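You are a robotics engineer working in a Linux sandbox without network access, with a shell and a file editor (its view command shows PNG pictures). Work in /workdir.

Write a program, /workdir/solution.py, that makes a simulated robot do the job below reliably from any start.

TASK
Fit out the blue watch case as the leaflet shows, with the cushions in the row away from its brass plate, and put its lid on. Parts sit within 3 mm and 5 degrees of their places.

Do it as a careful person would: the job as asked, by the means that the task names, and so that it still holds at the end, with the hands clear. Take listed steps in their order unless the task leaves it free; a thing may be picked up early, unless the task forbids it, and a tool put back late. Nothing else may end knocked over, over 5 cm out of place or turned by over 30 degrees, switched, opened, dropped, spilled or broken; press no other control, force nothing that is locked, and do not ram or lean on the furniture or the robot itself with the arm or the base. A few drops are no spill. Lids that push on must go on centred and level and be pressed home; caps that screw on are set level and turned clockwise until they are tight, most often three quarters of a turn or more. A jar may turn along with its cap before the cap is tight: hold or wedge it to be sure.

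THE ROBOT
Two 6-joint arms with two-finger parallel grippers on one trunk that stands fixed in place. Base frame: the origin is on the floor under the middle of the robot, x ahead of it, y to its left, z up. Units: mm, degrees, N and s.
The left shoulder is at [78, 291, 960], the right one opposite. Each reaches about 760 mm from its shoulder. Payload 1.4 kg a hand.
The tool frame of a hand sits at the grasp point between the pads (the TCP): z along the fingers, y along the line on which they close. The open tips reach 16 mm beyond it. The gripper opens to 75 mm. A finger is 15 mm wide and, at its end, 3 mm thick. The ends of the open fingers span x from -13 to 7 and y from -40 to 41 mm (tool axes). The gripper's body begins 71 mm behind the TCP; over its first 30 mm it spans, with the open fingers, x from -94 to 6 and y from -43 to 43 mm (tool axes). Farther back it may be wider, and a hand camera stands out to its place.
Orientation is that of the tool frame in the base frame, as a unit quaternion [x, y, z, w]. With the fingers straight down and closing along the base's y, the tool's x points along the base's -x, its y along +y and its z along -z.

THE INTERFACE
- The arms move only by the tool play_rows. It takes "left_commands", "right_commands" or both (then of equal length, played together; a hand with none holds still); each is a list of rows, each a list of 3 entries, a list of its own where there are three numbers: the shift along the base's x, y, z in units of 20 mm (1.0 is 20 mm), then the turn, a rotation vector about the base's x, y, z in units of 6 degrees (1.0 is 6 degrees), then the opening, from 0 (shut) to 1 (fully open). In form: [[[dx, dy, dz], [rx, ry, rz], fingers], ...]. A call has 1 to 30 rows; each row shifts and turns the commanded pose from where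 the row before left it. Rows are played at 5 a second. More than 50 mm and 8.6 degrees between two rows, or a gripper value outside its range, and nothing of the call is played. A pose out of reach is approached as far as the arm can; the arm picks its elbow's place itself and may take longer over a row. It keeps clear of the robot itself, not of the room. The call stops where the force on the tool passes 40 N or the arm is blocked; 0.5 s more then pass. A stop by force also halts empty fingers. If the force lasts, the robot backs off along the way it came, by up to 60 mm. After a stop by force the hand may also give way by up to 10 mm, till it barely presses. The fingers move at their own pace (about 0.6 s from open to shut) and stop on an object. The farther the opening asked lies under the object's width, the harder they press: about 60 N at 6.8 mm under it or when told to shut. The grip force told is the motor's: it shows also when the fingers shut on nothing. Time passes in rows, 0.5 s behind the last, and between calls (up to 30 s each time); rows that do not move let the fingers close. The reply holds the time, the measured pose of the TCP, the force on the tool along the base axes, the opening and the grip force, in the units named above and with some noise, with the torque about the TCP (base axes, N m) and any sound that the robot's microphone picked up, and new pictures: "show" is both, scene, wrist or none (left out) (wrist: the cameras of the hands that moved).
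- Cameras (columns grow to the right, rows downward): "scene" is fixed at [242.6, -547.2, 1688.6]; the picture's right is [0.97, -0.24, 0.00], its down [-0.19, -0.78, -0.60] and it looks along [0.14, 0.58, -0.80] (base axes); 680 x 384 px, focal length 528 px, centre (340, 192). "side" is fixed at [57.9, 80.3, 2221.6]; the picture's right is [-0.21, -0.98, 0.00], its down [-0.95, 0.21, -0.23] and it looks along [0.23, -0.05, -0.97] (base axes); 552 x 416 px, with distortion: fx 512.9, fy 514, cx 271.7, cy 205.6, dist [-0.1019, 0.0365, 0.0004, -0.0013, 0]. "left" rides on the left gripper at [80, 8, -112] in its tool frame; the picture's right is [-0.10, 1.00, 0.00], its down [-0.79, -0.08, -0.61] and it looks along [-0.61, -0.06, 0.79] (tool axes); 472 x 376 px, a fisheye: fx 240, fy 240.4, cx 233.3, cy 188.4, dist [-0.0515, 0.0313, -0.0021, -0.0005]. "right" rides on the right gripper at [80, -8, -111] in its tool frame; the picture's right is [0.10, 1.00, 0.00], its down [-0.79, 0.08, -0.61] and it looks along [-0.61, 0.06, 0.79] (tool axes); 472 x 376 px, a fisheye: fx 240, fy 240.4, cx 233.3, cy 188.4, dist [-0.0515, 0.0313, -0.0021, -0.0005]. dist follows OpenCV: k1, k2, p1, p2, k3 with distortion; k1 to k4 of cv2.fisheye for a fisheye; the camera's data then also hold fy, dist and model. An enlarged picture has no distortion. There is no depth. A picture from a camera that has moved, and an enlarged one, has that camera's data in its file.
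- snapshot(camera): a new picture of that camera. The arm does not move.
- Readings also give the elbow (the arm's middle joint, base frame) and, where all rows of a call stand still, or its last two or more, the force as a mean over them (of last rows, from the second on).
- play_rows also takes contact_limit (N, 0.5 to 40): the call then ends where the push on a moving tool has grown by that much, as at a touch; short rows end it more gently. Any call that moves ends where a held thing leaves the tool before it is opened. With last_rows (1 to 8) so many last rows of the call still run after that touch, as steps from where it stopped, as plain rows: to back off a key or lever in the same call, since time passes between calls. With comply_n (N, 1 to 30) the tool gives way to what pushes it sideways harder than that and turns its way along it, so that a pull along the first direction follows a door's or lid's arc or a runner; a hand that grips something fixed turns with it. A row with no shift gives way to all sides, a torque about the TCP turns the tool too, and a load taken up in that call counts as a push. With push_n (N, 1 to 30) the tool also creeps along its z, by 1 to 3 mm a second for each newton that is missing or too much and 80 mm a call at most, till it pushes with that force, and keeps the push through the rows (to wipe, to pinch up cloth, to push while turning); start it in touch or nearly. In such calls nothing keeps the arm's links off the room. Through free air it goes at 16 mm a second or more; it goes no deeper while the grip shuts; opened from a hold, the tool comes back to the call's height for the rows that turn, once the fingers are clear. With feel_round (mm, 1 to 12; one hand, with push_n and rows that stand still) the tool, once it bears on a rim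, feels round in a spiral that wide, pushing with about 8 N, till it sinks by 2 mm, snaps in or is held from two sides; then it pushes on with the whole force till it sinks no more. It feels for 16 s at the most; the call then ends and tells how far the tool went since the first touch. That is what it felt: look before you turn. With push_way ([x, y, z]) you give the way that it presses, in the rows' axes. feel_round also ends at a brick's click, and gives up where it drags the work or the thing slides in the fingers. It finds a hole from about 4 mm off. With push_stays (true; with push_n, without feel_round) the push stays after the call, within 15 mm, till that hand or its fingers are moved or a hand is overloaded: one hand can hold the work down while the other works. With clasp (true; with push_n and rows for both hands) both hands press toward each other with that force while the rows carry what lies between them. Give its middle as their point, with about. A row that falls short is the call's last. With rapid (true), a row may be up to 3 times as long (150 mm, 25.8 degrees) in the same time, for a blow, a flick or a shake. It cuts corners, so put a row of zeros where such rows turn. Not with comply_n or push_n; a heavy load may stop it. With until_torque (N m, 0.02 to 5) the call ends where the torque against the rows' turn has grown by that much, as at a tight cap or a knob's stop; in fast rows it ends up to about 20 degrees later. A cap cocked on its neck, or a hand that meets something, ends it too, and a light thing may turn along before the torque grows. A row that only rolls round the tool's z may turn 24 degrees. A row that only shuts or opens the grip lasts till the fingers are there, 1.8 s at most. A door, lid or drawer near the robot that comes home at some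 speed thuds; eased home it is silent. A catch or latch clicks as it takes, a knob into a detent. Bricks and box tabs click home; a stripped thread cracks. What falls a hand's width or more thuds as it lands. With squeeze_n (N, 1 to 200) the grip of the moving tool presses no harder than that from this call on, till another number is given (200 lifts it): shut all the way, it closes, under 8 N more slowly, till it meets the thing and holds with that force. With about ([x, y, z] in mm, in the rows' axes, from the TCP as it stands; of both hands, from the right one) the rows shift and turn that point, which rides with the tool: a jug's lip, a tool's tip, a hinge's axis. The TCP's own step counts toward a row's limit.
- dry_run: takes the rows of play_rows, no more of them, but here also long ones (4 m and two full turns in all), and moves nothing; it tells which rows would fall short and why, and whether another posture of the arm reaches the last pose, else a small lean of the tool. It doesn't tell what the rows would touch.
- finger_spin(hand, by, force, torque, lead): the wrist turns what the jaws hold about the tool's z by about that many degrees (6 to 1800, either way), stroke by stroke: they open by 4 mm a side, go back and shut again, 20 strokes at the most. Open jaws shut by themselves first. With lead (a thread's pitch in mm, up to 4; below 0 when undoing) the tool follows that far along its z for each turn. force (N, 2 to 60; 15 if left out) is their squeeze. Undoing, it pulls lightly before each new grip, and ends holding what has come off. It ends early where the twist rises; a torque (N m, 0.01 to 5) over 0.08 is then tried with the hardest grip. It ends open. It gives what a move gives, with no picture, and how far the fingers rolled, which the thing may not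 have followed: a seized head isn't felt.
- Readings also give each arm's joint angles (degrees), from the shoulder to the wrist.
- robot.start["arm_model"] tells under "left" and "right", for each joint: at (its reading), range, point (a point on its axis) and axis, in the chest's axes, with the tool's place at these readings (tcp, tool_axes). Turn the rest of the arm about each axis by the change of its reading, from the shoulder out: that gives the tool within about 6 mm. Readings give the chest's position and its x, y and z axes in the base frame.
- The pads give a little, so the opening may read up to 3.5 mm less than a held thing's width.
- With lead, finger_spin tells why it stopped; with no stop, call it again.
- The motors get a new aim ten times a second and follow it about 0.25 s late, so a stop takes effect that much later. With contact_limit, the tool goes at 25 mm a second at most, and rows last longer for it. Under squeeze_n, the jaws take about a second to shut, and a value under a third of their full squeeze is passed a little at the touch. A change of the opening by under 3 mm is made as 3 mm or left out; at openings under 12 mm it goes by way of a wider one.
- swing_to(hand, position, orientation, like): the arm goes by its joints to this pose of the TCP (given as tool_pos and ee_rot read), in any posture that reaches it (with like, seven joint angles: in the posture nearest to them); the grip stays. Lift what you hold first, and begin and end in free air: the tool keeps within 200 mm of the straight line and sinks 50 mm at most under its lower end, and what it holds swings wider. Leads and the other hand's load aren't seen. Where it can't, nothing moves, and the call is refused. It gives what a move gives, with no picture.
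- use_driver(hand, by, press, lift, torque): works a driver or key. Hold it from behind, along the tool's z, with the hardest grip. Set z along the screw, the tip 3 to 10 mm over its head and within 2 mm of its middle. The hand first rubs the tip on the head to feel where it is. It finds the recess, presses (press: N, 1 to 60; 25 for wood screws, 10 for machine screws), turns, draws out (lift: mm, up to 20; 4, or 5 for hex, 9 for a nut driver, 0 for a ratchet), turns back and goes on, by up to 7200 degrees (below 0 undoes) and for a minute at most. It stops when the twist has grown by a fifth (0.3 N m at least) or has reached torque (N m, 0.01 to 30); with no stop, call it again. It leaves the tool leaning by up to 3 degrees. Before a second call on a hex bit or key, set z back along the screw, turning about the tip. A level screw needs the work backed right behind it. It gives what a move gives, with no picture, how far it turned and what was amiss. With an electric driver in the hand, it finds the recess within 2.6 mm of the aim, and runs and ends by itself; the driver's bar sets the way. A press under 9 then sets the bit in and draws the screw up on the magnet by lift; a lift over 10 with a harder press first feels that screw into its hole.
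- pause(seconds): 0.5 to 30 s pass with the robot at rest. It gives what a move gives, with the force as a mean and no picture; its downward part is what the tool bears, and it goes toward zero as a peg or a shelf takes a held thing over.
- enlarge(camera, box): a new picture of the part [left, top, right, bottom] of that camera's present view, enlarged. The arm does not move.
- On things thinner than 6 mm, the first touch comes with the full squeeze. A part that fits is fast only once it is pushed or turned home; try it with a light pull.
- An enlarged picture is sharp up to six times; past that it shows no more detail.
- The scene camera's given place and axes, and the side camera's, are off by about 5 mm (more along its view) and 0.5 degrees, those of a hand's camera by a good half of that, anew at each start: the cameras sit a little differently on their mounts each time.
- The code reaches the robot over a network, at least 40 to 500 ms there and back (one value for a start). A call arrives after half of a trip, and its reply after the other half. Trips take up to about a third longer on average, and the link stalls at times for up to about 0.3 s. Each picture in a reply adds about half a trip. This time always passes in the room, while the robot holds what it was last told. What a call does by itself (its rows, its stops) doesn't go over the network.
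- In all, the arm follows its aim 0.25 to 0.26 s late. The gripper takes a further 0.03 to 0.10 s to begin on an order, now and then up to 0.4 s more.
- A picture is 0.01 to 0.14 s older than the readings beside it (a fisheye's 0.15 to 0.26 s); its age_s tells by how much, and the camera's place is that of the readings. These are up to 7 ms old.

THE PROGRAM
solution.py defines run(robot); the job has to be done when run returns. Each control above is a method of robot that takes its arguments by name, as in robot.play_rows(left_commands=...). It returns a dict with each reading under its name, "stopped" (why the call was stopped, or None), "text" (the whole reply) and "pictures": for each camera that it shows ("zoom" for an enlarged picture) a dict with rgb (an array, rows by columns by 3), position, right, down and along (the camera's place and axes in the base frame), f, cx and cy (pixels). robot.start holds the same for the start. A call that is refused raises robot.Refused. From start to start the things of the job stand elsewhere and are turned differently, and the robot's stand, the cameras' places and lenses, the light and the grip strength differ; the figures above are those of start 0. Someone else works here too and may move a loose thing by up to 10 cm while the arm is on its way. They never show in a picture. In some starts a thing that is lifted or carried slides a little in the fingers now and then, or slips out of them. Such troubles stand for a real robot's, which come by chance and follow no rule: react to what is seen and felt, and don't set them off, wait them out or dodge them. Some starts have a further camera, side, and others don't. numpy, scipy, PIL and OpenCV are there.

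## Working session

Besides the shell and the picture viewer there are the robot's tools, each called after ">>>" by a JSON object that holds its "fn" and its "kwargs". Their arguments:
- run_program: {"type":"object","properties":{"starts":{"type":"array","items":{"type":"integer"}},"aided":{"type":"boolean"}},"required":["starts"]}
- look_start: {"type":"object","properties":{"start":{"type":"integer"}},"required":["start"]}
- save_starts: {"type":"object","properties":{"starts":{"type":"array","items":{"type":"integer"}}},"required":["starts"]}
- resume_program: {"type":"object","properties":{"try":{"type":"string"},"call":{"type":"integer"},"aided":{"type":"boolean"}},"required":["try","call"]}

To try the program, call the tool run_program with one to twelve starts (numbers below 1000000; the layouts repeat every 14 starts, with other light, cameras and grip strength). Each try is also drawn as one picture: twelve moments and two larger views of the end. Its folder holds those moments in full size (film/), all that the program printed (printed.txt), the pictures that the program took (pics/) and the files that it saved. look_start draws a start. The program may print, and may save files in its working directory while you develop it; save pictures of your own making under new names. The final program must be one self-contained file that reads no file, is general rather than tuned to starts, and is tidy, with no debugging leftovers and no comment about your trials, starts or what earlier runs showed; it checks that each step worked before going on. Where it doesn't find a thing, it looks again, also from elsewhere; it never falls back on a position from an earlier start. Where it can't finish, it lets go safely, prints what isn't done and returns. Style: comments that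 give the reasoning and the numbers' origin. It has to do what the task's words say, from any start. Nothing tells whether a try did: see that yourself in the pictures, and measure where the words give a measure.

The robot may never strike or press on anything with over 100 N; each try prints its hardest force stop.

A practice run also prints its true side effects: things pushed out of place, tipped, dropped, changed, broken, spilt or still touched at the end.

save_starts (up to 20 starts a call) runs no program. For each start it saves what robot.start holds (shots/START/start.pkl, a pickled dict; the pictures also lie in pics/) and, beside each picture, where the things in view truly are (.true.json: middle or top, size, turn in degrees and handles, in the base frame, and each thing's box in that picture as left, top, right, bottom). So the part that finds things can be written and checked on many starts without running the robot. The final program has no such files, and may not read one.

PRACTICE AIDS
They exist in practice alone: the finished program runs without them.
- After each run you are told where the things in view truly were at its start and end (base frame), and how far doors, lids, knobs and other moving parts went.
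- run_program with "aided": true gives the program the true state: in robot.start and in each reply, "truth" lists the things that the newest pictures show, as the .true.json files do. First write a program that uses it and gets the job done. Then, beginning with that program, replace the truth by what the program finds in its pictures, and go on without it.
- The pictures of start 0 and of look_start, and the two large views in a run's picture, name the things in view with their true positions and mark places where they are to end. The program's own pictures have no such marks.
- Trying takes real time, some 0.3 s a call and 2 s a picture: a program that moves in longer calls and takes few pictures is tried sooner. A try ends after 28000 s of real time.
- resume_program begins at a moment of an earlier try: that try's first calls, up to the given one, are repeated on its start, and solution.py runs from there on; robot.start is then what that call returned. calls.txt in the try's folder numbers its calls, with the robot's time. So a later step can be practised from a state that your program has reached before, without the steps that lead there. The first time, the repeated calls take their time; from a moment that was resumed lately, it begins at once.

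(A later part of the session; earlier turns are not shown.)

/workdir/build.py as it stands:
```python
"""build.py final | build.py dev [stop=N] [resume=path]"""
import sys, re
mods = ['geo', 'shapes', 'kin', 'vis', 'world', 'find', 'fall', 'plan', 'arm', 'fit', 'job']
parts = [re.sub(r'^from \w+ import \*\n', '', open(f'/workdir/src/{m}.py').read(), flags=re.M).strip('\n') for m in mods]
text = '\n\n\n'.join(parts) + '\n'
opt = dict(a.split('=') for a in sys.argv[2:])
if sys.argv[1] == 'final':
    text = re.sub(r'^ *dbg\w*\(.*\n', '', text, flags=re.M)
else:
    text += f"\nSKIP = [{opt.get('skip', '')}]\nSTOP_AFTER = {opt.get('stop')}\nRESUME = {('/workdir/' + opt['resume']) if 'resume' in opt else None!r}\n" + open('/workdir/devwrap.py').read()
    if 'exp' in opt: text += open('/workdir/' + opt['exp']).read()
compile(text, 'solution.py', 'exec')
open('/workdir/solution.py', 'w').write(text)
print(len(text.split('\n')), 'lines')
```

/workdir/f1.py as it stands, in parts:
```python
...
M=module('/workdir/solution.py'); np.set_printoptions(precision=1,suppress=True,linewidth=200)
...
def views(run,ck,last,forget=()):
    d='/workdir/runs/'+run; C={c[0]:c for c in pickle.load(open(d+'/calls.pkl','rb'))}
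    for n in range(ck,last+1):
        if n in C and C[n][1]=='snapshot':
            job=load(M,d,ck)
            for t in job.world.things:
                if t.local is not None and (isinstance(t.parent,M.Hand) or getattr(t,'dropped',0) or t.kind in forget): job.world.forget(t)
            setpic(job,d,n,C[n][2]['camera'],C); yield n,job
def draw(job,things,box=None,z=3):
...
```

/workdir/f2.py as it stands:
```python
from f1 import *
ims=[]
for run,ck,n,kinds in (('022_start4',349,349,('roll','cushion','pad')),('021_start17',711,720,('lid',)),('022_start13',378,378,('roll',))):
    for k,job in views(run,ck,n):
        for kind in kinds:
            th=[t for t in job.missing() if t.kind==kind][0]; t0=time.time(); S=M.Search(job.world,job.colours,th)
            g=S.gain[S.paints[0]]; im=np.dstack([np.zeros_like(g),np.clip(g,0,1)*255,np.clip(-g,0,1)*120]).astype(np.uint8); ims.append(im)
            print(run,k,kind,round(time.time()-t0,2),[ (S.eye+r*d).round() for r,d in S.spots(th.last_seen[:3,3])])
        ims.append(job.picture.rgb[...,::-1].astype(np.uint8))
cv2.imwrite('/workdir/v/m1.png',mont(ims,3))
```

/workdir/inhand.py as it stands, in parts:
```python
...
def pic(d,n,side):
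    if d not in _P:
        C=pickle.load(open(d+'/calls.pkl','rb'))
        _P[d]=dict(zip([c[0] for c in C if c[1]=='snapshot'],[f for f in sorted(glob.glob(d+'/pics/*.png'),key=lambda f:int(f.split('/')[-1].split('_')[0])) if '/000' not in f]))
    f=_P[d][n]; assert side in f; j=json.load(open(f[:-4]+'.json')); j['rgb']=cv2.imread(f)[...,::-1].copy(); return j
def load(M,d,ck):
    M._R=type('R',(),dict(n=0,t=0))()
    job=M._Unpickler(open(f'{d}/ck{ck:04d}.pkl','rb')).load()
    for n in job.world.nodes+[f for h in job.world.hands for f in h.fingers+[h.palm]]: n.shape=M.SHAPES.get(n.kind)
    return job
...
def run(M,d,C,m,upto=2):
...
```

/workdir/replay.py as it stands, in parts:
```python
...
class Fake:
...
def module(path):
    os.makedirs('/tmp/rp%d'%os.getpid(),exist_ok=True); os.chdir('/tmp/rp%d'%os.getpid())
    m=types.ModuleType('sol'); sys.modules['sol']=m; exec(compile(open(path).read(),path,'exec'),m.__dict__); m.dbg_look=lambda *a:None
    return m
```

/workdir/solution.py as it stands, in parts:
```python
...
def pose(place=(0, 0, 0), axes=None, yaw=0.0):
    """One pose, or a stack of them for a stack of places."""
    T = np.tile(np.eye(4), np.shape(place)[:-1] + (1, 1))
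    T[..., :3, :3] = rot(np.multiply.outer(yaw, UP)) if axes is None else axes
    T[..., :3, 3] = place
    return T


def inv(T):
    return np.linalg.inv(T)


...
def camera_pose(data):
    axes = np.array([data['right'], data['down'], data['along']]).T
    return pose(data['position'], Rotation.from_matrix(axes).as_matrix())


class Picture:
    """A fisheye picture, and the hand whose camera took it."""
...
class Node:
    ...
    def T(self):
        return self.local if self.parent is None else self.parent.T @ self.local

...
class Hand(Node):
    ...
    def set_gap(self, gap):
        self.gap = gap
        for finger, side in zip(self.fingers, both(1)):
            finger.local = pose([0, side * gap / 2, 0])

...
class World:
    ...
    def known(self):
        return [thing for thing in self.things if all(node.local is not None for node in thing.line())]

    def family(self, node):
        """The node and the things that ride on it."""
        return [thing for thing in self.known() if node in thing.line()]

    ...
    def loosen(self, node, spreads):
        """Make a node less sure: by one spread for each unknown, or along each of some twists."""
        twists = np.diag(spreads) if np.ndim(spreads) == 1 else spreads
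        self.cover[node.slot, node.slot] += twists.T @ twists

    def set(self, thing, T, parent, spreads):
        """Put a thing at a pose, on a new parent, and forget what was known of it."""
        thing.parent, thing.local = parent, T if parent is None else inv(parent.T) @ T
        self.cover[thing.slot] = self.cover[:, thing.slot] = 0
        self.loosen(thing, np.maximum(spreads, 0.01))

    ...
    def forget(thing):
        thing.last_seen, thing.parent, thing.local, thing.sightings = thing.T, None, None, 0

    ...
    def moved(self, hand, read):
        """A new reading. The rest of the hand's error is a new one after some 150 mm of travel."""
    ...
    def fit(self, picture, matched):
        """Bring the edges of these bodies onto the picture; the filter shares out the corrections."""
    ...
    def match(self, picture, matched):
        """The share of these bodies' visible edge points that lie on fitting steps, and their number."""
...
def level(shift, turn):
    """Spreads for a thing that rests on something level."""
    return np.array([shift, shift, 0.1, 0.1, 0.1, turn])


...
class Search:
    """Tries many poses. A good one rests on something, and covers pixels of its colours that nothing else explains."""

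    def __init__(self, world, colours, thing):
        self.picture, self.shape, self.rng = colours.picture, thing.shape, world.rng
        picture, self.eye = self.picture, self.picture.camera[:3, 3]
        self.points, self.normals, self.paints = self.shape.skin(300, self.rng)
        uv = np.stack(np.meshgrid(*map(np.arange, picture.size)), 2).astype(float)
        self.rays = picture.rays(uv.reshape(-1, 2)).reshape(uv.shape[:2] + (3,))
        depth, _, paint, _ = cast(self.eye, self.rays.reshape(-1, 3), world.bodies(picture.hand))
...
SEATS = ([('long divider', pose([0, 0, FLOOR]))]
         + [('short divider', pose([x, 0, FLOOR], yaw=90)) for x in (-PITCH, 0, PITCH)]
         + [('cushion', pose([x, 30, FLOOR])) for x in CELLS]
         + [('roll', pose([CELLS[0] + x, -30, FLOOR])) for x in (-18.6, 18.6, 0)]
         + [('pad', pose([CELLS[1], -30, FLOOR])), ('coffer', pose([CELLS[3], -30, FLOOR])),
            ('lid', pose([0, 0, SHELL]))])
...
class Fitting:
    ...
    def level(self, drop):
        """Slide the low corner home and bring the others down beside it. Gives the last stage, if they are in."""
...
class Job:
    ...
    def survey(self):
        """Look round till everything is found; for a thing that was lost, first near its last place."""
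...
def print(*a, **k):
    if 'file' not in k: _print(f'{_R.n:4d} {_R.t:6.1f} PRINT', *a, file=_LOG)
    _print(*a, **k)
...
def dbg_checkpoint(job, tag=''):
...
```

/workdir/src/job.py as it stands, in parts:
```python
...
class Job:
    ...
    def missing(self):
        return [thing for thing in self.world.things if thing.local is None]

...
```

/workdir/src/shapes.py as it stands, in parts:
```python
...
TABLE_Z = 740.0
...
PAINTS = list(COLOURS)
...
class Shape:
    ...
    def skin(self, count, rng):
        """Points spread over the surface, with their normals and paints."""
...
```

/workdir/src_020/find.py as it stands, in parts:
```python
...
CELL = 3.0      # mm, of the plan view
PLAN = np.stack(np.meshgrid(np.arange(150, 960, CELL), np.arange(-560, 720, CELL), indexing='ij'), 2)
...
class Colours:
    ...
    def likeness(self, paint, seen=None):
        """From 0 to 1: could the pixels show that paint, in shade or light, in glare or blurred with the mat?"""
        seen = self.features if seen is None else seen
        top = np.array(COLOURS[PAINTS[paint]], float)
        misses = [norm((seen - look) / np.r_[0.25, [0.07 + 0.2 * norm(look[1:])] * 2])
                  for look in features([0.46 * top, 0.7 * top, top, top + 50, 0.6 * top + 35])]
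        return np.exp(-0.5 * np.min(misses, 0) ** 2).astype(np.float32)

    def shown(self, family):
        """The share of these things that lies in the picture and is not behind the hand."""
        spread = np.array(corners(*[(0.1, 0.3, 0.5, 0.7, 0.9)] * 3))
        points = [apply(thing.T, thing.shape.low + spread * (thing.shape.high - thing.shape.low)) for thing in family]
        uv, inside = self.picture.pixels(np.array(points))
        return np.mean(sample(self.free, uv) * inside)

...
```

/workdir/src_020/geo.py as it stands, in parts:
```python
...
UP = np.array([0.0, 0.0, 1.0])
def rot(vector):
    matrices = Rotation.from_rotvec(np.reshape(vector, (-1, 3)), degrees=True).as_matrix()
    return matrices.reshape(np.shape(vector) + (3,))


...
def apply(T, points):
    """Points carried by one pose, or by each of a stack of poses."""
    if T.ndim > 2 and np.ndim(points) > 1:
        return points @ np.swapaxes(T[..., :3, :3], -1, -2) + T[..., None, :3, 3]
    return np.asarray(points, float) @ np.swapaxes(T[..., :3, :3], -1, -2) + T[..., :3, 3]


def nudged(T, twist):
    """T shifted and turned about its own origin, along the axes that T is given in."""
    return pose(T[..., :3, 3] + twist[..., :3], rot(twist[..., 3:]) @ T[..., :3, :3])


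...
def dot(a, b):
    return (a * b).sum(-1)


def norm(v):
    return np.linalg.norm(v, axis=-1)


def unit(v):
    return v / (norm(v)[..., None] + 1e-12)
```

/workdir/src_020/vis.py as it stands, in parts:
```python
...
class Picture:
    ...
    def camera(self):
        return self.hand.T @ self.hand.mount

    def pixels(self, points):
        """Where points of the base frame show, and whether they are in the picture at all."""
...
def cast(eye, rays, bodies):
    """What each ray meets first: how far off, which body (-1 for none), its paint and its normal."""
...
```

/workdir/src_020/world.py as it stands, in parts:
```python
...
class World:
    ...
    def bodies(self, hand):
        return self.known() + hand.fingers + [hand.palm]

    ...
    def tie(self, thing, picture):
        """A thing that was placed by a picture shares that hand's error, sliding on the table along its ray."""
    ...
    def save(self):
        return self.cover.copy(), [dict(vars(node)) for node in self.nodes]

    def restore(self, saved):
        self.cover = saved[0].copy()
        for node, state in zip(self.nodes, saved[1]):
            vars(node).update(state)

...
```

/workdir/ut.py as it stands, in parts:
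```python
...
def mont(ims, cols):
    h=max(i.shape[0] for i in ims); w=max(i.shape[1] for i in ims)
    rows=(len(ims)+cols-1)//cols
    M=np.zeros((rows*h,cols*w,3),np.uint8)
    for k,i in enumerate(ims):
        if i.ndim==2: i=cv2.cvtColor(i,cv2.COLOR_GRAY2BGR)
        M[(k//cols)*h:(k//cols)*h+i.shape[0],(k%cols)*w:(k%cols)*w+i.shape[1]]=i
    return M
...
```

```bash
cd /workdir; cat > f0.py <<'E'
from replay import *
from inhand import pic
d='/workdir/runs/022_start10'; M=module('/workdir/solution.py'); F=Fake(d); F.C=F.C[:16]; C={c[0]:c for c in pickle.load(open(d+'/calls.pkl','rb'))}
def go(job):
    job.survey(); W=job.world
    for k in range(3): W.set(job.parts[k],job.case.T@M.SEATS[k][1],job.case,[.3]*6)
    W.forget(job.parts[3]); job.parts[3].last_seen=M.pose([430,115,830]); job.case.local=M.pose([520,136,740],yaw=-91); W.loosen(job.case,M.level(5,2))
    for n in (186,189,193,197):
        side=C[n][2]['camera']; hand=job.arms[side].hand; D=pic(d,n,side); W.moved(hand,M.camera_pose(D)@M.inv(hand.mount)); hand.set_gap(75)
        P=M.Picture(D,hand); W.fit(P,W.known()+hand.fingers); print(n,W.match(P,W.family(job.case)),W.match(P,[job.holder]))
    M._R.n=180; M.dbg_checkpoint(job); os.system(f'cp ck0180.pkl {d}/')
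M.Job.run=go; M.run(F); print(open('dbg.txt').read()[-100:])
E
python3 f0.py; sed -i "s/('022_start13',378,378,('roll',))/('022_start13',378,378,('roll',)),('022_start10',180,189,('short divider',))/" f2.py; python3 f2.py; python3 -c "
import cv2; i=cv2.imread('/workdir/v/m1.png'); cv2.imwrite('/workdir/v/m1.png',cv2.resize(i,None,fx=.8,fy=.8,interpolation=cv2.INTER_AREA))"
```

```text
186 (np.float64(0.7473676780193742), np.float64(296.33844961851764)) (np.float64(0.9043366023396595), np.float64(80.06861568003661))
189 (np.float64(0.8318504649088004), np.float64(94.16591077166147)) (np.float64(0.6869672935040918), np.float64(67.06783945083346))
193 (np.float64(0.8028527881498654), np.float64(186.14861587174013)) (np.float64(0.8198520856371398), np.float64(97.06916726784657))
197 (np.float64(0.8176449548779509), np.float64(182.06903374380244)) (np.float64(0.7931005060003591), np.float64(97.79962099492592))
.8  0.1 -0. ]
  16   32.5 plate [-13.    0.3  -0.1]
 180   32.5 checkpoint 
 180   32.5 END wall 11

022_start4 349 roll 0.48 [array([509., 155., 746.]), array([365., 115., 741.]), array([472.,  53., 741.])]
022_start4 349 cushion 0.47 [array([503., -64., 741.])]
022_start4 349 pad 0.48 [array([567., 120., 757.])]
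021_start17 718 lid 0.54 [array([432., 371., 741.]), array([ 331.,  262., 1032.]), array([ 331.,  244., 1030.])]
022_start13 378 roll 0.43 [array([406., 262., 741.])]
022_start10 186 short divider 0.54 [array([ 408.,  168., 1036.]), array([ 364.,   75., 1041.]), array([398.,  81., 745.])]
022_start10 189 short divider 0.56 [array([ 291.,  192., 1003.]), array([376., 134., 745.]), array([ 286.,  168., 1025.])]
```

View /workdir/v/m1.png

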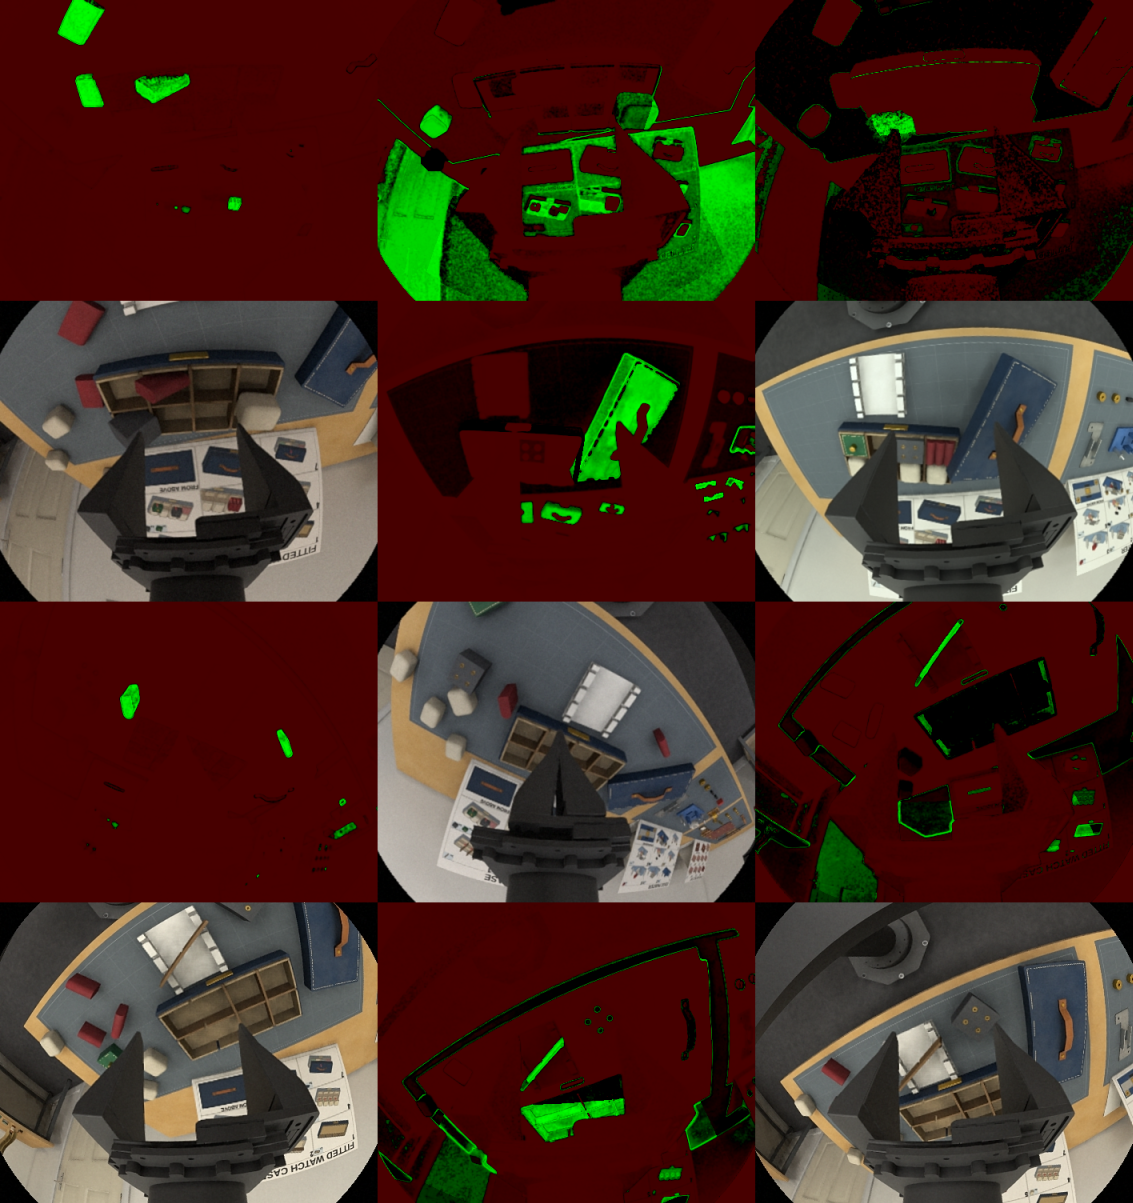

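```bash
cd /workdir; cat > src/fall.py <<'E'
from find import *
# ------------------------------------------------------------------------------------------------
# Finding a thing that has fallen, and may lie anyhow on the table or on the other things
# ------------------------------------------------------------------------------------------------


class Search:
    """Tries many poses. A good one rests on something, and covers pixels of its colours that nothing else explains."""

    def __init__(self, world, colours, thing):
        self.picture, self.shape, self.rng = colours.picture, thing.shape, world.rng
        picture, self.eye = self.picture, self.picture.camera[:3, 3]
        self.points, self.normals, self.paints = self.shape.skin(300, self.rng)
        rays = picture.rays(np.stack(np.meshgrid(*map(np.arange, picture.size)), 2).reshape(-1, 2))
        depth, _, paint, _ = cast(self.eye, rays, world.bodies(picture.hand))
        self.rays, self.depth, paint = (each.reshape(colours.free.shape + each.shape[1:]) for each in (rays, depth, paint))
        explained = np.max([maximum_filter(paint == p, 5) * colours.likeness(p) for p in np.unique(paint)]
                           + [(paint == 0) * colours.likeness(PAINTS.index('wood'))], 0)
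        self.gain = np.zeros((len(PAINTS),) + paint.shape)
        for p in set(self.paints):
            like = colours.likeness(p)
            self.gain[p] = (np.maximum(like - explained, 0) - np.maximum(0.6 - 2 * like, 0)) * colours.free
        down = unit(np.dstack([PLAN, np.full(PLAN.shape[:2], -1e5)])).reshape(-1, 3)
        self.ground = (1e5 + cast(1e5 * UP, down, world.known())[0] * down[:, 2]).reshape(PLAN.shape[:2])

    def merit(self, poses):
        """About 1 for a pose that covers as many good pixels as the thing does on average when it lies on the table."""
        X, normals = apply(poses, self.points), self.normals @ np.swapaxes(poses[:, :3, :3], 1, 2)
        uv, inside = self.picture.pixels(X)
        u, v = np.moveaxis(np.rint(uv).astype(int) * inside[..., None], 2, 0)
        rays, distance = unit(X - self.eye), norm(X - self.eye)
        area = 4 * np.maximum(-dot(normals, rays), 0) * ((self.eye[2] - TABLE_Z) / (self.eye[2] - X[..., 2])) ** 2
        covered = area * inside * (distance < self.depth[v, u] + 2) * self.gain[self.paints, v, u]
        cells = np.clip(np.rint((X[..., :2] - PLAN[0, 0]) / CELL).astype(int), 0, np.array(self.ground.shape) - 1)
        above = X[..., 2] - self.ground[cells[..., 0], cells[..., 1]]
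        return covered.mean(1) - 0.02 * np.maximum(above.min(1) - 3, 0) - 0.2 * np.clip(-above - 1, 0, 8).mean(1)

    def spots(self, near):
        """Where the thing may show: points behind the pixels round which most is unexplained."""
        behind = self.eye + self.rays * self.depth[..., None]
        gain = np.maximum(self.gain[self.paints[0]], 0) * np.exp(-0.5 * (norm(behind - near) / 170) ** 2)
        gain = cv2.GaussianBlur(gain, (0, 0), 8)
        peaks = np.argwhere((gain == maximum_filter(gain, 41)) & (gain > max(0.02, 0.3 * gain.max())))
        return [behind[v, u] for v, u in sorted(peaks, key=lambda at: -gain[tuple(at)])[:3]]

    def poses(self, spot):
        """The best poses before a spot: many are drawn, and the best of them climb by ever smaller steps."""
        rng, size, ray = self.rng, norm(self.shape.high - self.shape.low), unit(spot - self.eye)
        from_middle = pose(-self.shape.centre)
        middles = spot - np.outer(rng.uniform(0, 70, 3000), ray) + rng.normal(0, size / 8, (3000, 3)) * [1, 1, 0]
        tilts = rng.normal(size=(3000, 3)) * [1, 1, 0] * rng.choice([10, 30, 90], (3000, 1))
        poses = pose(middles, rot(tilts) @ rot(np.outer(rng.uniform(0, 360, 3000), UP)))
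        poses = poses[np.argsort(-self.merit(poses @ from_middle))[:30]]
        for step in np.geomspace(1, 0.15, 12):
            twists = rng.normal(size=(len(poses), 40, 7)) * rng.uniform(0, step, (len(poses), 40, 7))
            twists[:, 0] = 0
            trials = nudged(poses[:, None], twists @ np.vstack([np.diag([7] * 3 + [35] * 3), np.r_[12 * ray, 0, 0, 0]]))
            merits = self.merit(trials.reshape(-1, 4, 4) @ from_middle).reshape(trials.shape[:2])
            best = np.argsort(-merits.max(1))[:-2]
            poses = trials[best, merits[best].argmax(1)]
        return poses @ from_middle


def about_middle(shape, turn):
    return pose(shape.centre, rot(turn)) @ pose(-shape.centre)


def find_fallen(world, colours, thing):
    picture, search, before = colours.picture, Search(world, colours, thing), world.save()
    out = []
    for spot in search.spots(thing.last_seen[:3, 3]):
        poses = search.poses(spot)
        for T, merit in zip(poses, search.merit(poses)):
            for flip in (0, 180):
                if merit < 0.1:
                    continue
                world.restore(before)
                world.set(thing, T @ about_middle(thing.shape, [flip, 0, 0]), None, [3] * 3 + [6] * 3)
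                world.tie(thing, picture)
                world.fit(picture, [thing])
                out.append((*world.match(picture, [thing]), merit, search.merit(thing.T[None])[0], thing.T))
    world.restore(before)
    return out
E
python3 build.py dev; cat > f3.py <<'E'
from f1 import *
ims=[]
S={'a':('022_start4',349,349,('roll','cushion','pad')),'b':('021_start17',711,730,('lid',)),'c':('022_start13',378,378,('roll',)),'d':('022_start10',180,200,('short divider',)),'e':('022_start4',321,321,('roll','cushion','pad'))}
for key in sys.argv[1]:
    run,ck,n,kinds=S[key]
    for k,job in views(run,ck,n):
        for kind in kinds:
            th=[t for t in job.missing() if t.kind==kind][0]; t0=time.time(); out=M.find_fallen(job.world,job.colours,th)
            print(run,k,kind,round(time.time()-t0,1),len(out))
            out.sort(key=lambda o:-o[0]-o[3]/2); shown=[]
            for o in out[:int(sys.argv[2])]:
                c=M.apply(o[4],th.shape.centre); print('   share %.2f n %3.0f merit %.2f %.2f'%o[:4],c,'up',(o[4][2,:3]*10).round().astype(int))
            for o in out:
                c=M.apply(o[4],th.shape.centre)
                if o[0]>0.5 and all(M.norm(c-s)>30 for s in shown):
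                    shown.append(c); th.local=o[4]; im=draw(job,[th],*( (120,1) if kind=='lid' else (60,2) if 'div' in kind else (40,3))); cv2.putText(im,'%d %.2f %.2f'%(k,o[0],o[3]),(2,12),0,.45,(0,255,255)); ims.append(im); th.local=None
cv2.imwrite('/workdir/v/m1.png',mont(ims,6))
E
python3 f3.py abcde 4
```

```text
1976 lines
022_start4 349 roll 4.7 36
   share 1.00 n  42 merit 0.92 0.85 [465.9  64.7 749.4] up [10  0  1]
   share 0.80 n  44 merit 1.30 1.19 [358.  134.4 774.2] up [ 3 -7  6]
   share 0.98 n  47 merit 0.93 0.83 [464.8  65.4 751.3] up [10  0 -1]
   share 0.92 n  56 merit 0.87 0.86 [474.7 182.7 779. ] up [ 1  6 -8]
022_start4 349 cushion 1.7 12
   share 0.96 n  43 merit 0.95 0.91 [486.2 -31.4 761.5] up [  0   1 -10]
   share 0.96 n  36 merit 0.95 0.87 [487.8 -34.5 759.4] up [  0   0 -10]
   share 0.94 n  43 merit 0.95 0.88 [486.5 -31.8 761.1] up [ 0 -1 10]
   share 0.95 n  38 merit 0.96 0.83 [487.1 -32.5 759.9] up [10 -1  0]
022_start4 349 pad 1.8 12
   share 0.63 n  31 merit 0.76 0.61 [517.4 128.5 806. ] up [ 3 -8  5]
   share 0.55 n  30 merit 0.76 0.64 [518.7 127.2 804.2] up [ 3  8 -5]
   share 0.63 n  28 merit 0.81 0.45 [521.2 129.9 800.7] up [ 6  7 -5]
   share 0.53 n  27 merit 0.78 0.59 [526.8 125.6 804.2] up [ 4  5 -8]
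021_start17 718 lid 2.1 12
   share 0.88 n 110 merit 0.86 0.82 [450.8 365.  788.3] up [0 3 9]
   share 0.48 n  99 merit 0.87 0.77 [434.3 329.5 783.6] up [  0  -1 -10]
   share 0.48 n 153 merit 0.89 0.67 [432.9 320.4 803.3] up [-1  4  9]
   share 0.40 n 118 merit 0.89 0.68 [432.9 326.9 790.7] up [1 4 9]
021_start17 721 lid 5.8 36
   share 0.69 n 145 merit 1.13 0.97 [446.8 359.9 782.5] up [  1  -2 -10]
   share 0.63 n  78 merit 1.10 0.96 [432.2 365.1 785.7] up [ 0  6 -8]
   share 0.61 n 125 merit 1.09 0.96 [444.5 365.9 812.6] up [ 4 -2 -9]
   share 0.59 n 149 merit 1.03 0.83 [460.1 367.8 776.2] up [ 1 -1 10]
021_start17 724 lid 3.7 24
   share 0.77 n 101 merit 0.73 0.58 [450.7 364.9 786.8] up [-1 -3  9]
   share 0.75 n 104 merit 0.73 0.58 [450.7 365.  786.4] up [-1 -3  9]
   share 0.72 n  60 merit 0.72 0.64 [412.6 355.3 800.7] up [-2 -6 -8]
   share 0.72 n 115 merit 0.74 0.61 [448.  360.5 800.1] up [-1 -4  9]
021_start17 728 lid 4.0 24
   share 0.87 n  78 merit 0.61 0.51 [448.1 361.5 795. ] up [ 0 -4  9]
   share 0.61 n  90 merit 0.59 0.55 [439.1 354.7 806.8] up [-2 -5  9]
   share 0.51 n  90 merit 0.60 0.51 [432.4 351.7 813.3] up [-1 -5  9]
   share 0.52 n  85 merit 0.60 0.49 [442.2 355.5 801.5] up [-2  4  9]
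022_start13 378 roll 1.8 12
   share 1.00 n  41 merit 0.67 0.60 [400.  235.6 761.6] up [ 0  0 10]
   share 1.00 n  53 merit 0.66 0.59 [395.7 220.9 774. ] up [ 1 10  3]
   share 1.00 n  41 merit 0.67 0.59 [400.  235.7 761.3] up [ 0  0 10]
   share 1.00 n  39 merit 0.67 0.59 [399.9 234.7 763.8] up [ 0  0 10]
022_start10 186 short divider 4.4 36
   share 0.96 n  55 merit 0.55 0.53 [377.7 113.9 772.1] up [ 0  0 10]
   share 0.96 n  55 merit 0.55 0.53 [378.  113.5 771.2] up [  1   0 -10]
   share 0.92 n  48 merit 0.57 0.47 [375.  117.3 780.9] up [  1   0 -10]
   share 0.89 n  62 merit 0.56 0.48 [374.2 117.7 785.7] up [ 4  0 -9]
022_start10 189 short divider 2.1 12
   share 0.99 n  45 merit 0.69 0.67 [376.9 113.9 774.8] up [ 0  0 10]
   share 0.97 n  47 merit 0.69 0.65 [377.2 113.5 774.3] up [  0   0 -10]
   share 0.95 n  45 merit 0.73 0.62 [373.2 108.1 796.5] up [-3  0  9]
   share 0.94 n  31 merit 0.66 0.57 [368.  119.9 795.6] up [-7  4 -6]
022_start10 193 short divider 2.0 12
   share 0.77 n  47 merit 0.84 0.81 [376.7 110.2 776.2] up [  0   0 -10]
   share 0.75 n  48 merit 0.79 0.78 [376.7 111.  775.4] up [  0   0 -10]
   share 0.74 n  45 merit 0.78 0.80 [378.4 114.9 768.1] up [  0   0 -10]
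   share 0.75 n  48 merit 0.78 0.75 [378.4 114.6 768.3] up [-1  0 10]
022_start10 197 short divider 3.3 24
   share 0.86 n  27 merit 0.43 0.41 [377.  113.5 774.9] up [ 0  2 10]
   share 0.91 n  22 merit 0.42 0.29 [383.8 102.2 766.5] up [ 1 -2 10]
   share 0.85 n  23 merit 0.42 0.39 [381.8 105.1 771.1] up [-2  2 10]
   share 0.81 n  25 merit 0.42 0.38 [383.6 100.8 772.6] up [  0  -2 -10]
022_start10 200 short divider 4.5 36
   share 0.97 n  21 merit 0.39 0.38 [364.  146.9 784.8] up [ 6 -1  8]
   share 0.91 n  24 merit 0.44 0.43 [365.7 157.1 815.5] up [ 7 -1  7]
   share 0.94 n  25 merit 0.39 0.37 [366.2 149.5 802.4] up [ 2  0 10]
   share 0.94 n  33 merit 0.40 0.32 [372.4 128.8 783.4] up [-3  0 10]
022_start4 321 roll 4.5 36
   share 1.00 n  62 merit 1.16 1.06 [362.4 117.7 751.2] up [-10   0   0]
   share 0.98 n  54 merit 1.21 1.10 [358.6 120.5 759.5] up [-7  5  5]
   share 1.00 n  50 merit 1.16 1.02 [362.8 120.1 753.7] up [-8 -4 -4]
   share 0.96 n  53 merit 1.21 1.07 [362.  121.7 758.6] up [-7 -5 -5]
022_start4 321 cushion 3.1 24
   share 1.00 n  32 merit 0.97 0.95 [484.6 -29.9 763.3] up [10  1  0]
   share 1.00 n  32 merit 0.97 0.94 [484.7 -30.  763.6] up [  0   0 -10]
   share 1.00 n  32 merit 0.97 0.94 [485.4 -31.  762.6] up [  0   0 -10]
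   share 1.00 n  33 merit 0.98 0.94 [486.  -31.8 761.6] up [  0   0 -10]
022_start4 321 pad 4.1 24
   share 0.83 n  10 merit 0.24 0.07 [221.1 239.3 778.3] up [ 6  8 -1]
   share 0.77 n   8 merit 0.24 0.14 [213.4 243.3 775.6] up [-1  6 -8]
   share 0.78 n   8 merit 0.23 0.04 [213.3 245.2 771.9] up [ 4 -1 -9]
   share 0.63 n  15 merit 0.48 0.29 [219.5 118.7 775.7] up [ 4  9 -1]
```

View /workdir/v/m1.png

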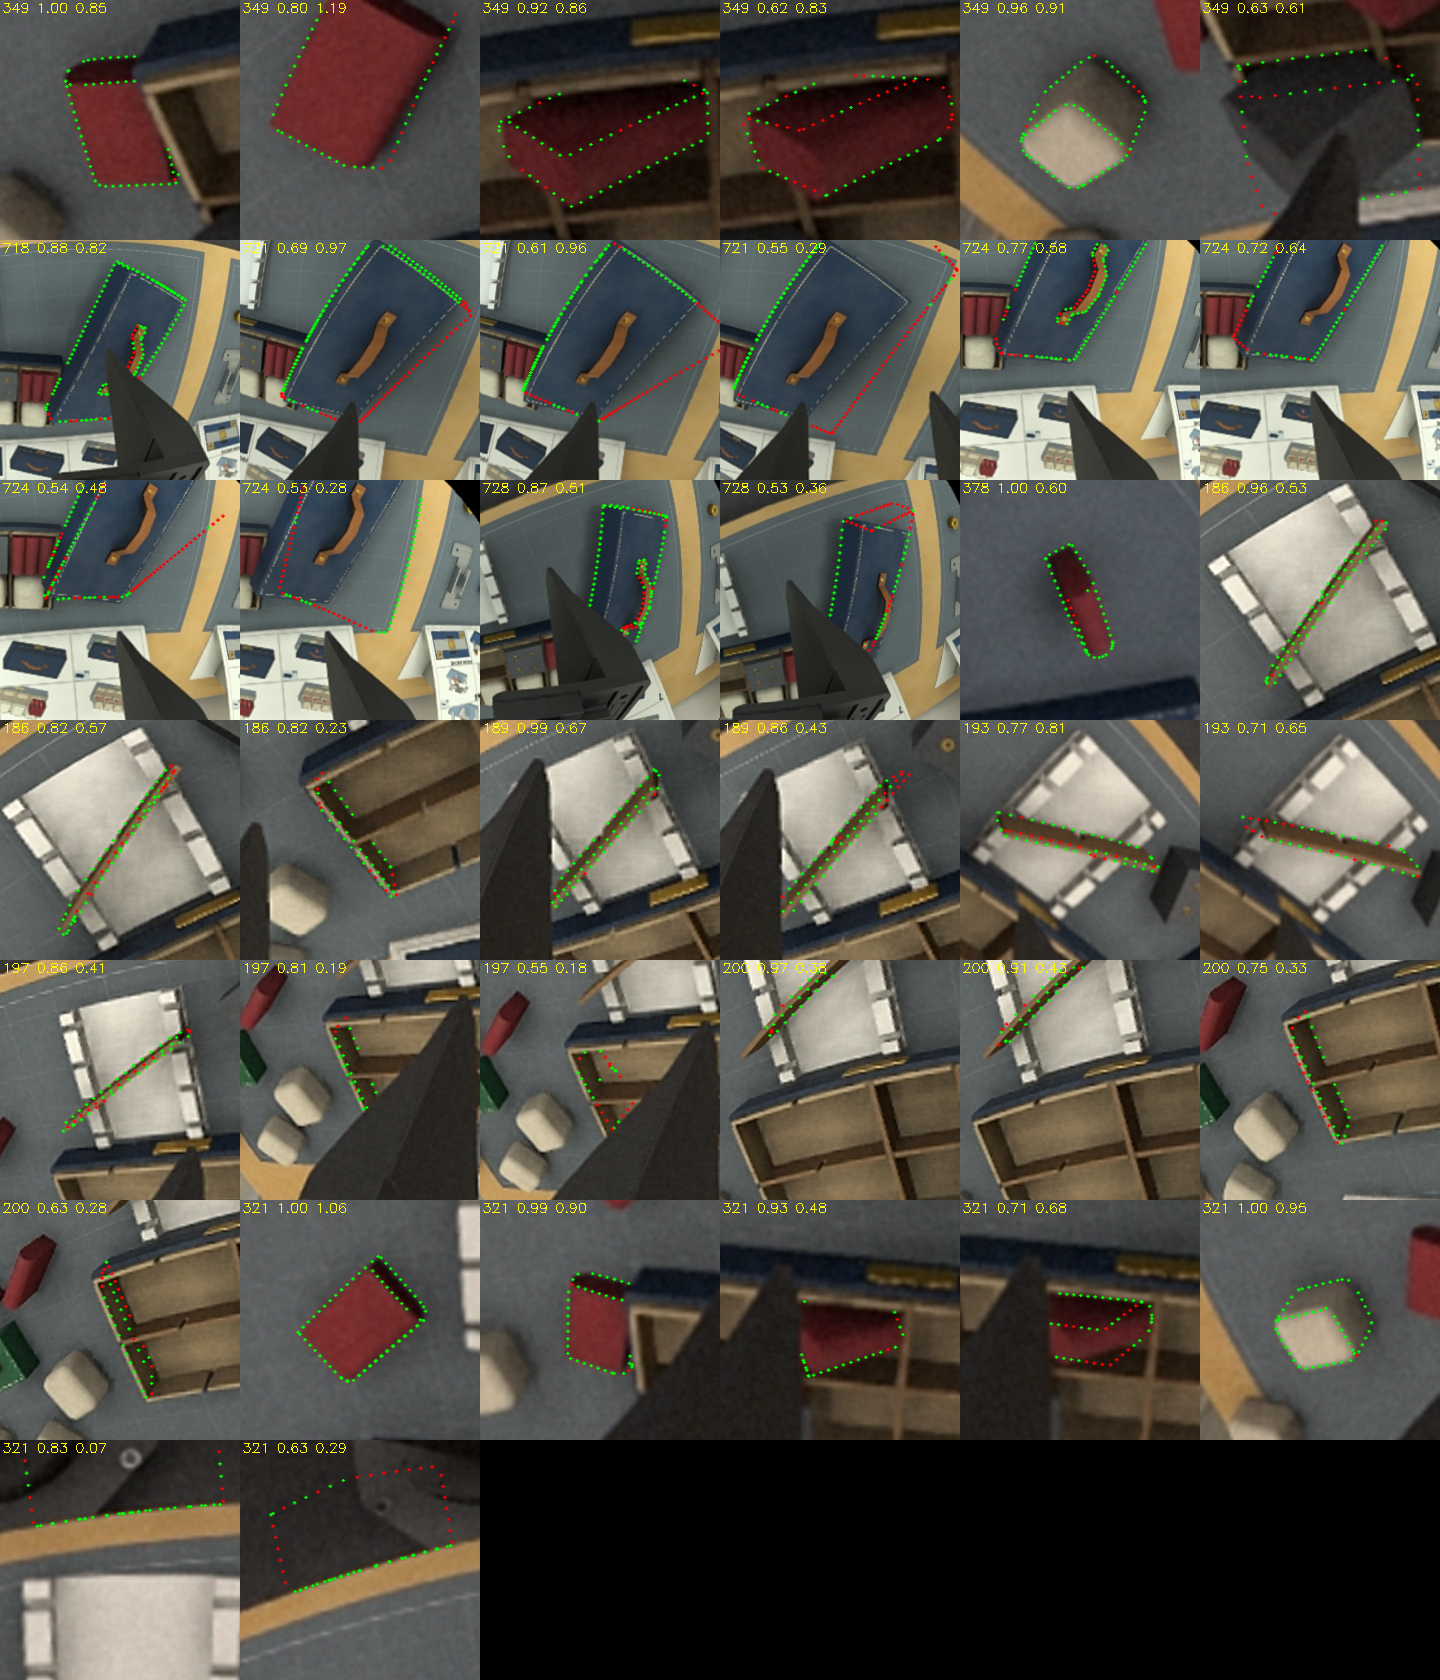

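```bash
cd /workdir; cat > src/fall.py <<'E'
from find import *
# ------------------------------------------------------------------------------------------------
# Finding a thing that has fallen. It may lie anyhow, on the table or on the other things, and
# one picture leaves open how; so several are searched together.
# ------------------------------------------------------------------------------------------------


class Clue:
    """What one picture says of a missing thing: where its colours show and nothing else explains them."""

    def __init__(self, world, colours, shape):
        self.picture = picture = colours.picture
        self.eye = picture.camera[:3, 3]
        rays = picture.rays(np.stack(np.meshgrid(*map(np.arange, picture.size)), 2).reshape(-1, 2))
        depth, _, paint, _ = cast(self.eye, rays, world.bodies(picture.hand))
        self.behind = (self.eye + rays * depth[:, None]).reshape(picture.rgb.shape)
        self.depth, paint = depth.reshape(colours.free.shape), paint.reshape(colours.free.shape)
        explained = np.max([maximum_filter(paint == p, 5) * colours.likeness(p) for p in np.unique(paint)]
                           + [(paint == 0) * colours.likeness(PAINTS.index('wood'))], 0)
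        self.gain = np.zeros((len(PAINTS),) + paint.shape, np.float32)
        for p in {solid.paint for solid in shape.solids}:
            like = colours.likeness(p)
            self.gain[p] = (like - np.maximum(explained, 0.6 - like)) * colours.free

    def cover(self, X, normals, paints):
        """For sets of surface points: about 1 where they hide as many such pixels as the thing does on average."""
        uv, inside = self.picture.pixels(X)
        u, v = np.moveaxis(np.rint(uv).astype(int) * inside[..., None], 2, 0)
        nearer = (self.eye[2] - TABLE_Z) / (self.eye[2] - X[..., 2])
        area = 4 * np.maximum(dot(normals, unit(self.eye - X)), 0) * nearer ** 2
        return np.mean(area * inside * (norm(X - self.eye) < self.depth[v, u] + 2) * self.gain[paints, v, u], 1)

    def spots(self, paint, near):
        """The points behind the plainest patches of that paint, each with its weight."""
        gain = np.maximum(self.gain[paint], 0) * np.exp(-0.5 * (norm(self.behind - near) / 200) ** 2)
        gain = cv2.GaussianBlur(gain, (0, 0), 8)
        peaks = np.argwhere((gain == maximum_filter(gain, 41)) & (gain > 0.02))
        return [(gain[v, u], self.behind[v, u], self.eye) for v, u in peaks]


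class Search:
    """Tries many poses. A good one rests on something, and agrees with the clues of all the pictures."""

    def __init__(self, world, shots, thing):
        self.world, self.thing, self.shots = world, thing, shots
        self.clues = [Clue(world, colours, thing.shape) for colours in shots]
        self.points, self.normals, self.paints = thing.shape.skin(250, world.rng)
        down = unit(np.dstack([PLAN, np.full(PLAN.shape[:2], -1e5)])).reshape(-1, 3)
        self.ground = (1e5 + cast(1e5 * UP, down, world.known())[0] * down[:, 2]).reshape(PLAN.shape[:2])

    def merit(self, poses):
        X, normals = apply(poses, self.points), self.normals @ np.swapaxes(poses[:, :3, :3], 1, 2)
        cells = np.clip(np.rint((X[..., :2] - PLAN[0, 0]) / CELL).astype(int), 0, np.array(self.ground.shape) - 1)
        above = X[..., 2] - self.ground[cells[..., 0], cells[..., 1]]
        floating, sunk = np.maximum(above.min(1) - 3, 0), np.clip(-above - 1, 0, 8).mean(1)
        return np.mean([clue.cover(X, normals, self.paints) for clue in self.clues], 0) - floating / 50 - sunk / 5

    def spots(self):
        """The three likeliest places, each with the eye that it was seen from."""
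        spots, kept = [s for clue in self.clues for s in clue.spots(self.paints[0], self.thing.last_seen[:3, 3])], []
        for _, spot, eye in sorted(spots, key=lambda each: -each[0]):
            if all(norm(spot - other) > 50 for other, _ in kept):
                kept.append((spot, eye))
        return kept[:3]

    def poses(self, spot, eye):
        """The best poses before a spot: many are drawn, and the best of them climb by ever smaller steps."""
        rng, shape = self.world.rng, self.thing.shape
        middles = spot + np.outer(rng.uniform(0, 70, 3000), unit(eye - spot))
        middles += rng.normal(0, norm(shape.high - shape.low) / 8, (3000, 3)) * [1, 1, 0]
        tilts = rng.normal(size=(3000, 3)) * [1, 1, 0] * rng.choice([10, 30, 90], (3000, 1))
        poses, from_middle = pose(middles, rot(tilts) @ rot(np.outer(rng.uniform(0, 360, 3000), UP))), pose(-shape.centre)
        poses = poses[np.argsort(-self.merit(poses @ from_middle))[:28]]
        for step in np.geomspace(1, 0.15, 12):
            twists = rng.normal(size=(len(poses), 40, 6)) * rng.uniform(0, step, (len(poses), 40, 6))
            twists[:, 0] = 0
            trials = nudged(poses[:, None], twists * np.repeat([9, 35], 3))
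            merits = self.merit(trials.reshape(-1, 4, 4) @ from_middle).reshape(trials.shape[:2])
            best = np.argsort(-merits.max(1))[:-2]
            poses = trials[best, merits[best].argmax(1)]
        return poses[self.merit(poses @ from_middle) > 0.1] @ from_middle

    def fitted(self, T):
        """That pose fitted to the edges, and the share of them that fit if at least two pictures show it."""
        world, thing, before = self.world, self.thing, self.world.save()
        for spread in (3, 1.5):
            world.set(thing, T, None, np.repeat([spread, 2 * spread], 3))
            pictures = [colours.picture for colours in self.shots if colours.shown([thing]) > 0.4]
            for picture in pictures:
                world.fit(picture, [thing])
                world.loosen(thing, [0.5] * 6)      # each picture's own error
            T = thing.T
        matches = np.array([world.match(picture, [thing]) for picture in pictures]).reshape(-1, 2)
        world.restore(before)
        return T, np.average(matches[:, 0], weights=matches[:, 1]) if (matches[:, 1] > 12).sum() > 1 else 0.0


def about_middle(shape, turn):
    return pose(shape.centre, rot(turn)) @ pose(-shape.centre)


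def find_fallen(world, shots, thing):
    search = Search(world, shots, thing)
    out = []
    for spot in search.spots():
        for start in search.poses(*spot):
            for flip in (0, 180):
                T, share = search.fitted(start @ about_middle(thing.shape, [flip, 0, 0]))
                out.append((share, search.merit(start[None])[0], search.merit(T[None])[0], T))
    return out
E
python3 build.py dev; cat > f3.py <<'E'
from f1 import *
import copy
ims=[]
def shots(run,ns,ck=None):
    out=[]
    for n in ns:
        for k,job in views(run,ck or n,n):
            if k==n: job.picture.hand=copy.deepcopy(job.picture.hand); out.append(job.colours); last=job
    return last,out
S={'a':('022_start4',(321,349),None,('roll','roll','roll','cushion','cushion','pad')),'A':('022_start4',(321,324,328,331),None,('roll','roll','roll','cushion','cushion','pad')),
'b':('021_start17',(718,721),711,('lid',)),'B':('021_start17',(721,724,728),711,('lid',)),'c':('022_start13',(372,378),None,('roll','roll')),'d':('022_start10',(186,189),180,('short divider',)),'D':('022_start10',(193,197,200),180,('short divider',))}
for key in sys.argv[1]:
    run,ns,ck,kinds=S[key]; job,sh=shots(run,ns,ck)
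    for kind in kinds:
        th=[t for t in job.missing() if t.kind==kind][0]; t0=time.time(); out=M.find_fallen(job.world,sh,th)
        print(run,ns,kind,round(time.time()-t0,1),len(out))
        out.sort(key=lambda o:-o[0]-o[2]/2)
        for o in out[:int(sys.argv[2])]:
            c=M.apply(o[3],th.shape.centre); print('   share %.2f merit %.2f %.2f'%o[:3],c,'up',(o[3][2,:3]*10).round().astype(int),'x',(o[3][:2,0]*10).round().astype(int),'z',(o[3][:2,2]*10).round().astype(int))
        if out and out[0][0]>0.6:
            o=out[0]; job.world.set(th,o[3],None,[.5]*6)
            for c in sh[-2:]:
                job.picture=c.picture; im=draw(job,[th],*( (100,1) if kind=='lid' else (50,2) if 'div' in kind else (33,3))); cv2.putText(im,'%.2f %.2f'%(o[0],o[2]),(2,12),0,.45,(0,255,255)); ims.append(im)
cv2.imwrite('/workdir/v/m%s.png'%(sys.argv[3] if len(sys.argv)>3 else 1),mont(ims,6))
E
export OMP_NUM_THREADS=1 OPENBLAS_NUM_THREADS=1; (python3 f3.py abd 3 1 > /tmp/a.txt 2>&1 &  python3 f3.py cBD 3 2 > /tmp/b.txt 2>&1; wait); cat /tmp/a.txt /tmp/b.txt; python3 -c "
import cv2,numpy as np; cv2.imwrite('/workdir/v/m1.png',np.vstack([cv2.resize(i,(1200,i.shape[0])) for i in [cv2.imread('/workdir/v/m%d.png'%k) for k in (1,2)]]))"
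```

```text
2003 lines
022_start4 (321, 349) roll 6.5 24
   share 0.97 merit 1.11 1.08 [361.6 115.9 749.5] up [10  0  0] x [0 0] z [-9 -5]
   share 0.94 merit 1.11 1.08 [363.3 117.  749.4] up [10  0  0] x [0 0] z [9 5]
   share 0.94 merit 1.11 1.07 [363.3 116.5 748.7] up [10  0  0] x [0 0] z [9 5]
022_start4 (321, 349) roll 4.6 16
   share 1.00 merit 1.01 0.89 [467.   67.3 749.1] up [10  0  0] x [0 0] z [4 9]
   share 1.00 merit 1.03 0.87 [466.   63.5 748.9] up [10  0  0] x [0 0] z [-4 -9]
   share 0.99 merit 1.01 0.87 [465.3  64.7 750.3] up [10  0  0] x [0 0] z [-4 -9]
022_start4 (321, 349) roll 2.8 8
   share 0.88 merit 0.77 0.73 [478.1 183.4 779.7] up [ 1 -7  7] x [ 9 -3] z [1 7]
   share 0.89 merit 0.77 0.65 [476.4 184.4 782.3] up [-1  7  7] x [-10   3] z [1 7]
   share 0.92 merit 0.78 0.59 [474.1 182.6 780.1] up [-1 -6 -8] x [-10   3] z [-1 -6]
022_start4 (321, 349) cushion 6.0 24
   share 0.99 merit 0.97 0.89 [487.1 -33.3 760.3] up [ 0  0 10] x [10  1] z [0 0]
   share 0.99 merit 0.97 0.88 [487.2 -33.3 760.1] up [ 0  0 10] x [10  1] z [0 0]
   share 0.99 merit 0.98 0.88 [487.2 -33.5 760. ] up [ 0  0 10] x [10  1] z [0 0]
022_start4 (321, 349) cushion 6.8 24
   share 0.91 merit 0.57 0.49 [551.3 295.9 790.5] up [-1  0 10] x [-10   3] z [-1  0]
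   share 0.91 merit 0.59 0.49 [551.1 295.9 790.7] up [-1  0 10] x [-10   3] z [-1  0]
   share 0.90 merit 0.58 0.49 [551.4 296.  790.4] up [-1  0 10] x [-10   3] z [-1  0]
022_start4 (321, 349) pad 6.5 24
   share 0.00 merit 0.40 0.25 [527.1 128.8 806.6] up [-4 -8  4] x [3 9] z [-8  4]
   share 0.00 merit 0.37 0.24 [539.  122.  789.3] up [-5  4 -8] x [-6  7] z [ 6 -1]
   share 0.00 merit 0.23 0.23 [206.6 114.6 777.8] up [ 9  3 -3] x [-3 -4] z [-9 -1]
021_start17 (718, 721) lid 7.7 24
   share 0.88 merit 0.82 0.83 [450.8 364.5 789.6] up [0 4 9] x [-9  4] z [2 3]
   share 0.88 merit 0.87 0.83 [450.8 364.5 789.5] up [0 4 9] x [-9  4] z [2 3]
   share 0.86 merit 0.88 0.82 [450.7 364.5 789.5] up [0 4 9] x [-9  4] z [2 3]
022_start10 (186, 189) short divider 6.5 24
   share 0.98 merit 0.58 0.61 [378.1 113.2 771.3] up [ 0  0 10] x [ 4 -9] z [0 0]
   share 0.95 merit 0.62 0.58 [377.3 113.4 773.9] up [ 0  0 10] x [-4  9] z [0 0]
   share 0.95 merit 0.58 0.59 [377.9 113.2 772.3] up [ 1  0 10] x [ 4 -9] z [0 1]
022_start13 (372, 378) roll 4.0 16
   share 0.99 merit 0.61 0.50 [399.4 232.  763.6] up [  0   0 -10] x [-9  3] z [0 0]
   share 0.99 merit 0.60 0.50 [398.3 229.6 764.9] up [ 0 -6  8] x [-9  3] z [-2 -6]
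   share 0.99 merit 0.60 0.51 [399.  230.7 764.8] up [  0   0 -10] x [-9  3] z [0 0]
022_start13 (372, 378) roll 0.9 0
021_start17 (721, 724, 728) lid 10.6 24
   share 0.87 merit 0.76 0.69 [450.9 364.4 790.1] up [ 0 -4  9] x [ 9 -4] z [2 3]
   share 0.89 merit 0.68 0.64 [450.8 364.4 790.1] up [0 4 9] x [-9  4] z [2 3]
   share 0.86 merit 0.70 0.69 [450.9 364.4 790. ] up [ 0 -4  9] x [ 9 -4] z [2 3]
022_start10 (193, 197, 200) short divider 9.2 24
   share 0.86 merit 0.50 0.51 [377.6 112.7 771.8] up [ 0  0 10] x [-4  9] z [0 0]
   share 0.86 merit 0.50 0.51 [377.8 112.5 772. ] up [ 0  0 10] x [ 4 -9] z [0 0]
   share 0.86 merit 0.51 0.51 [377.8 112.5 772.1] up [ 0  0 10] x [ 4 -9] z [0 0]
```

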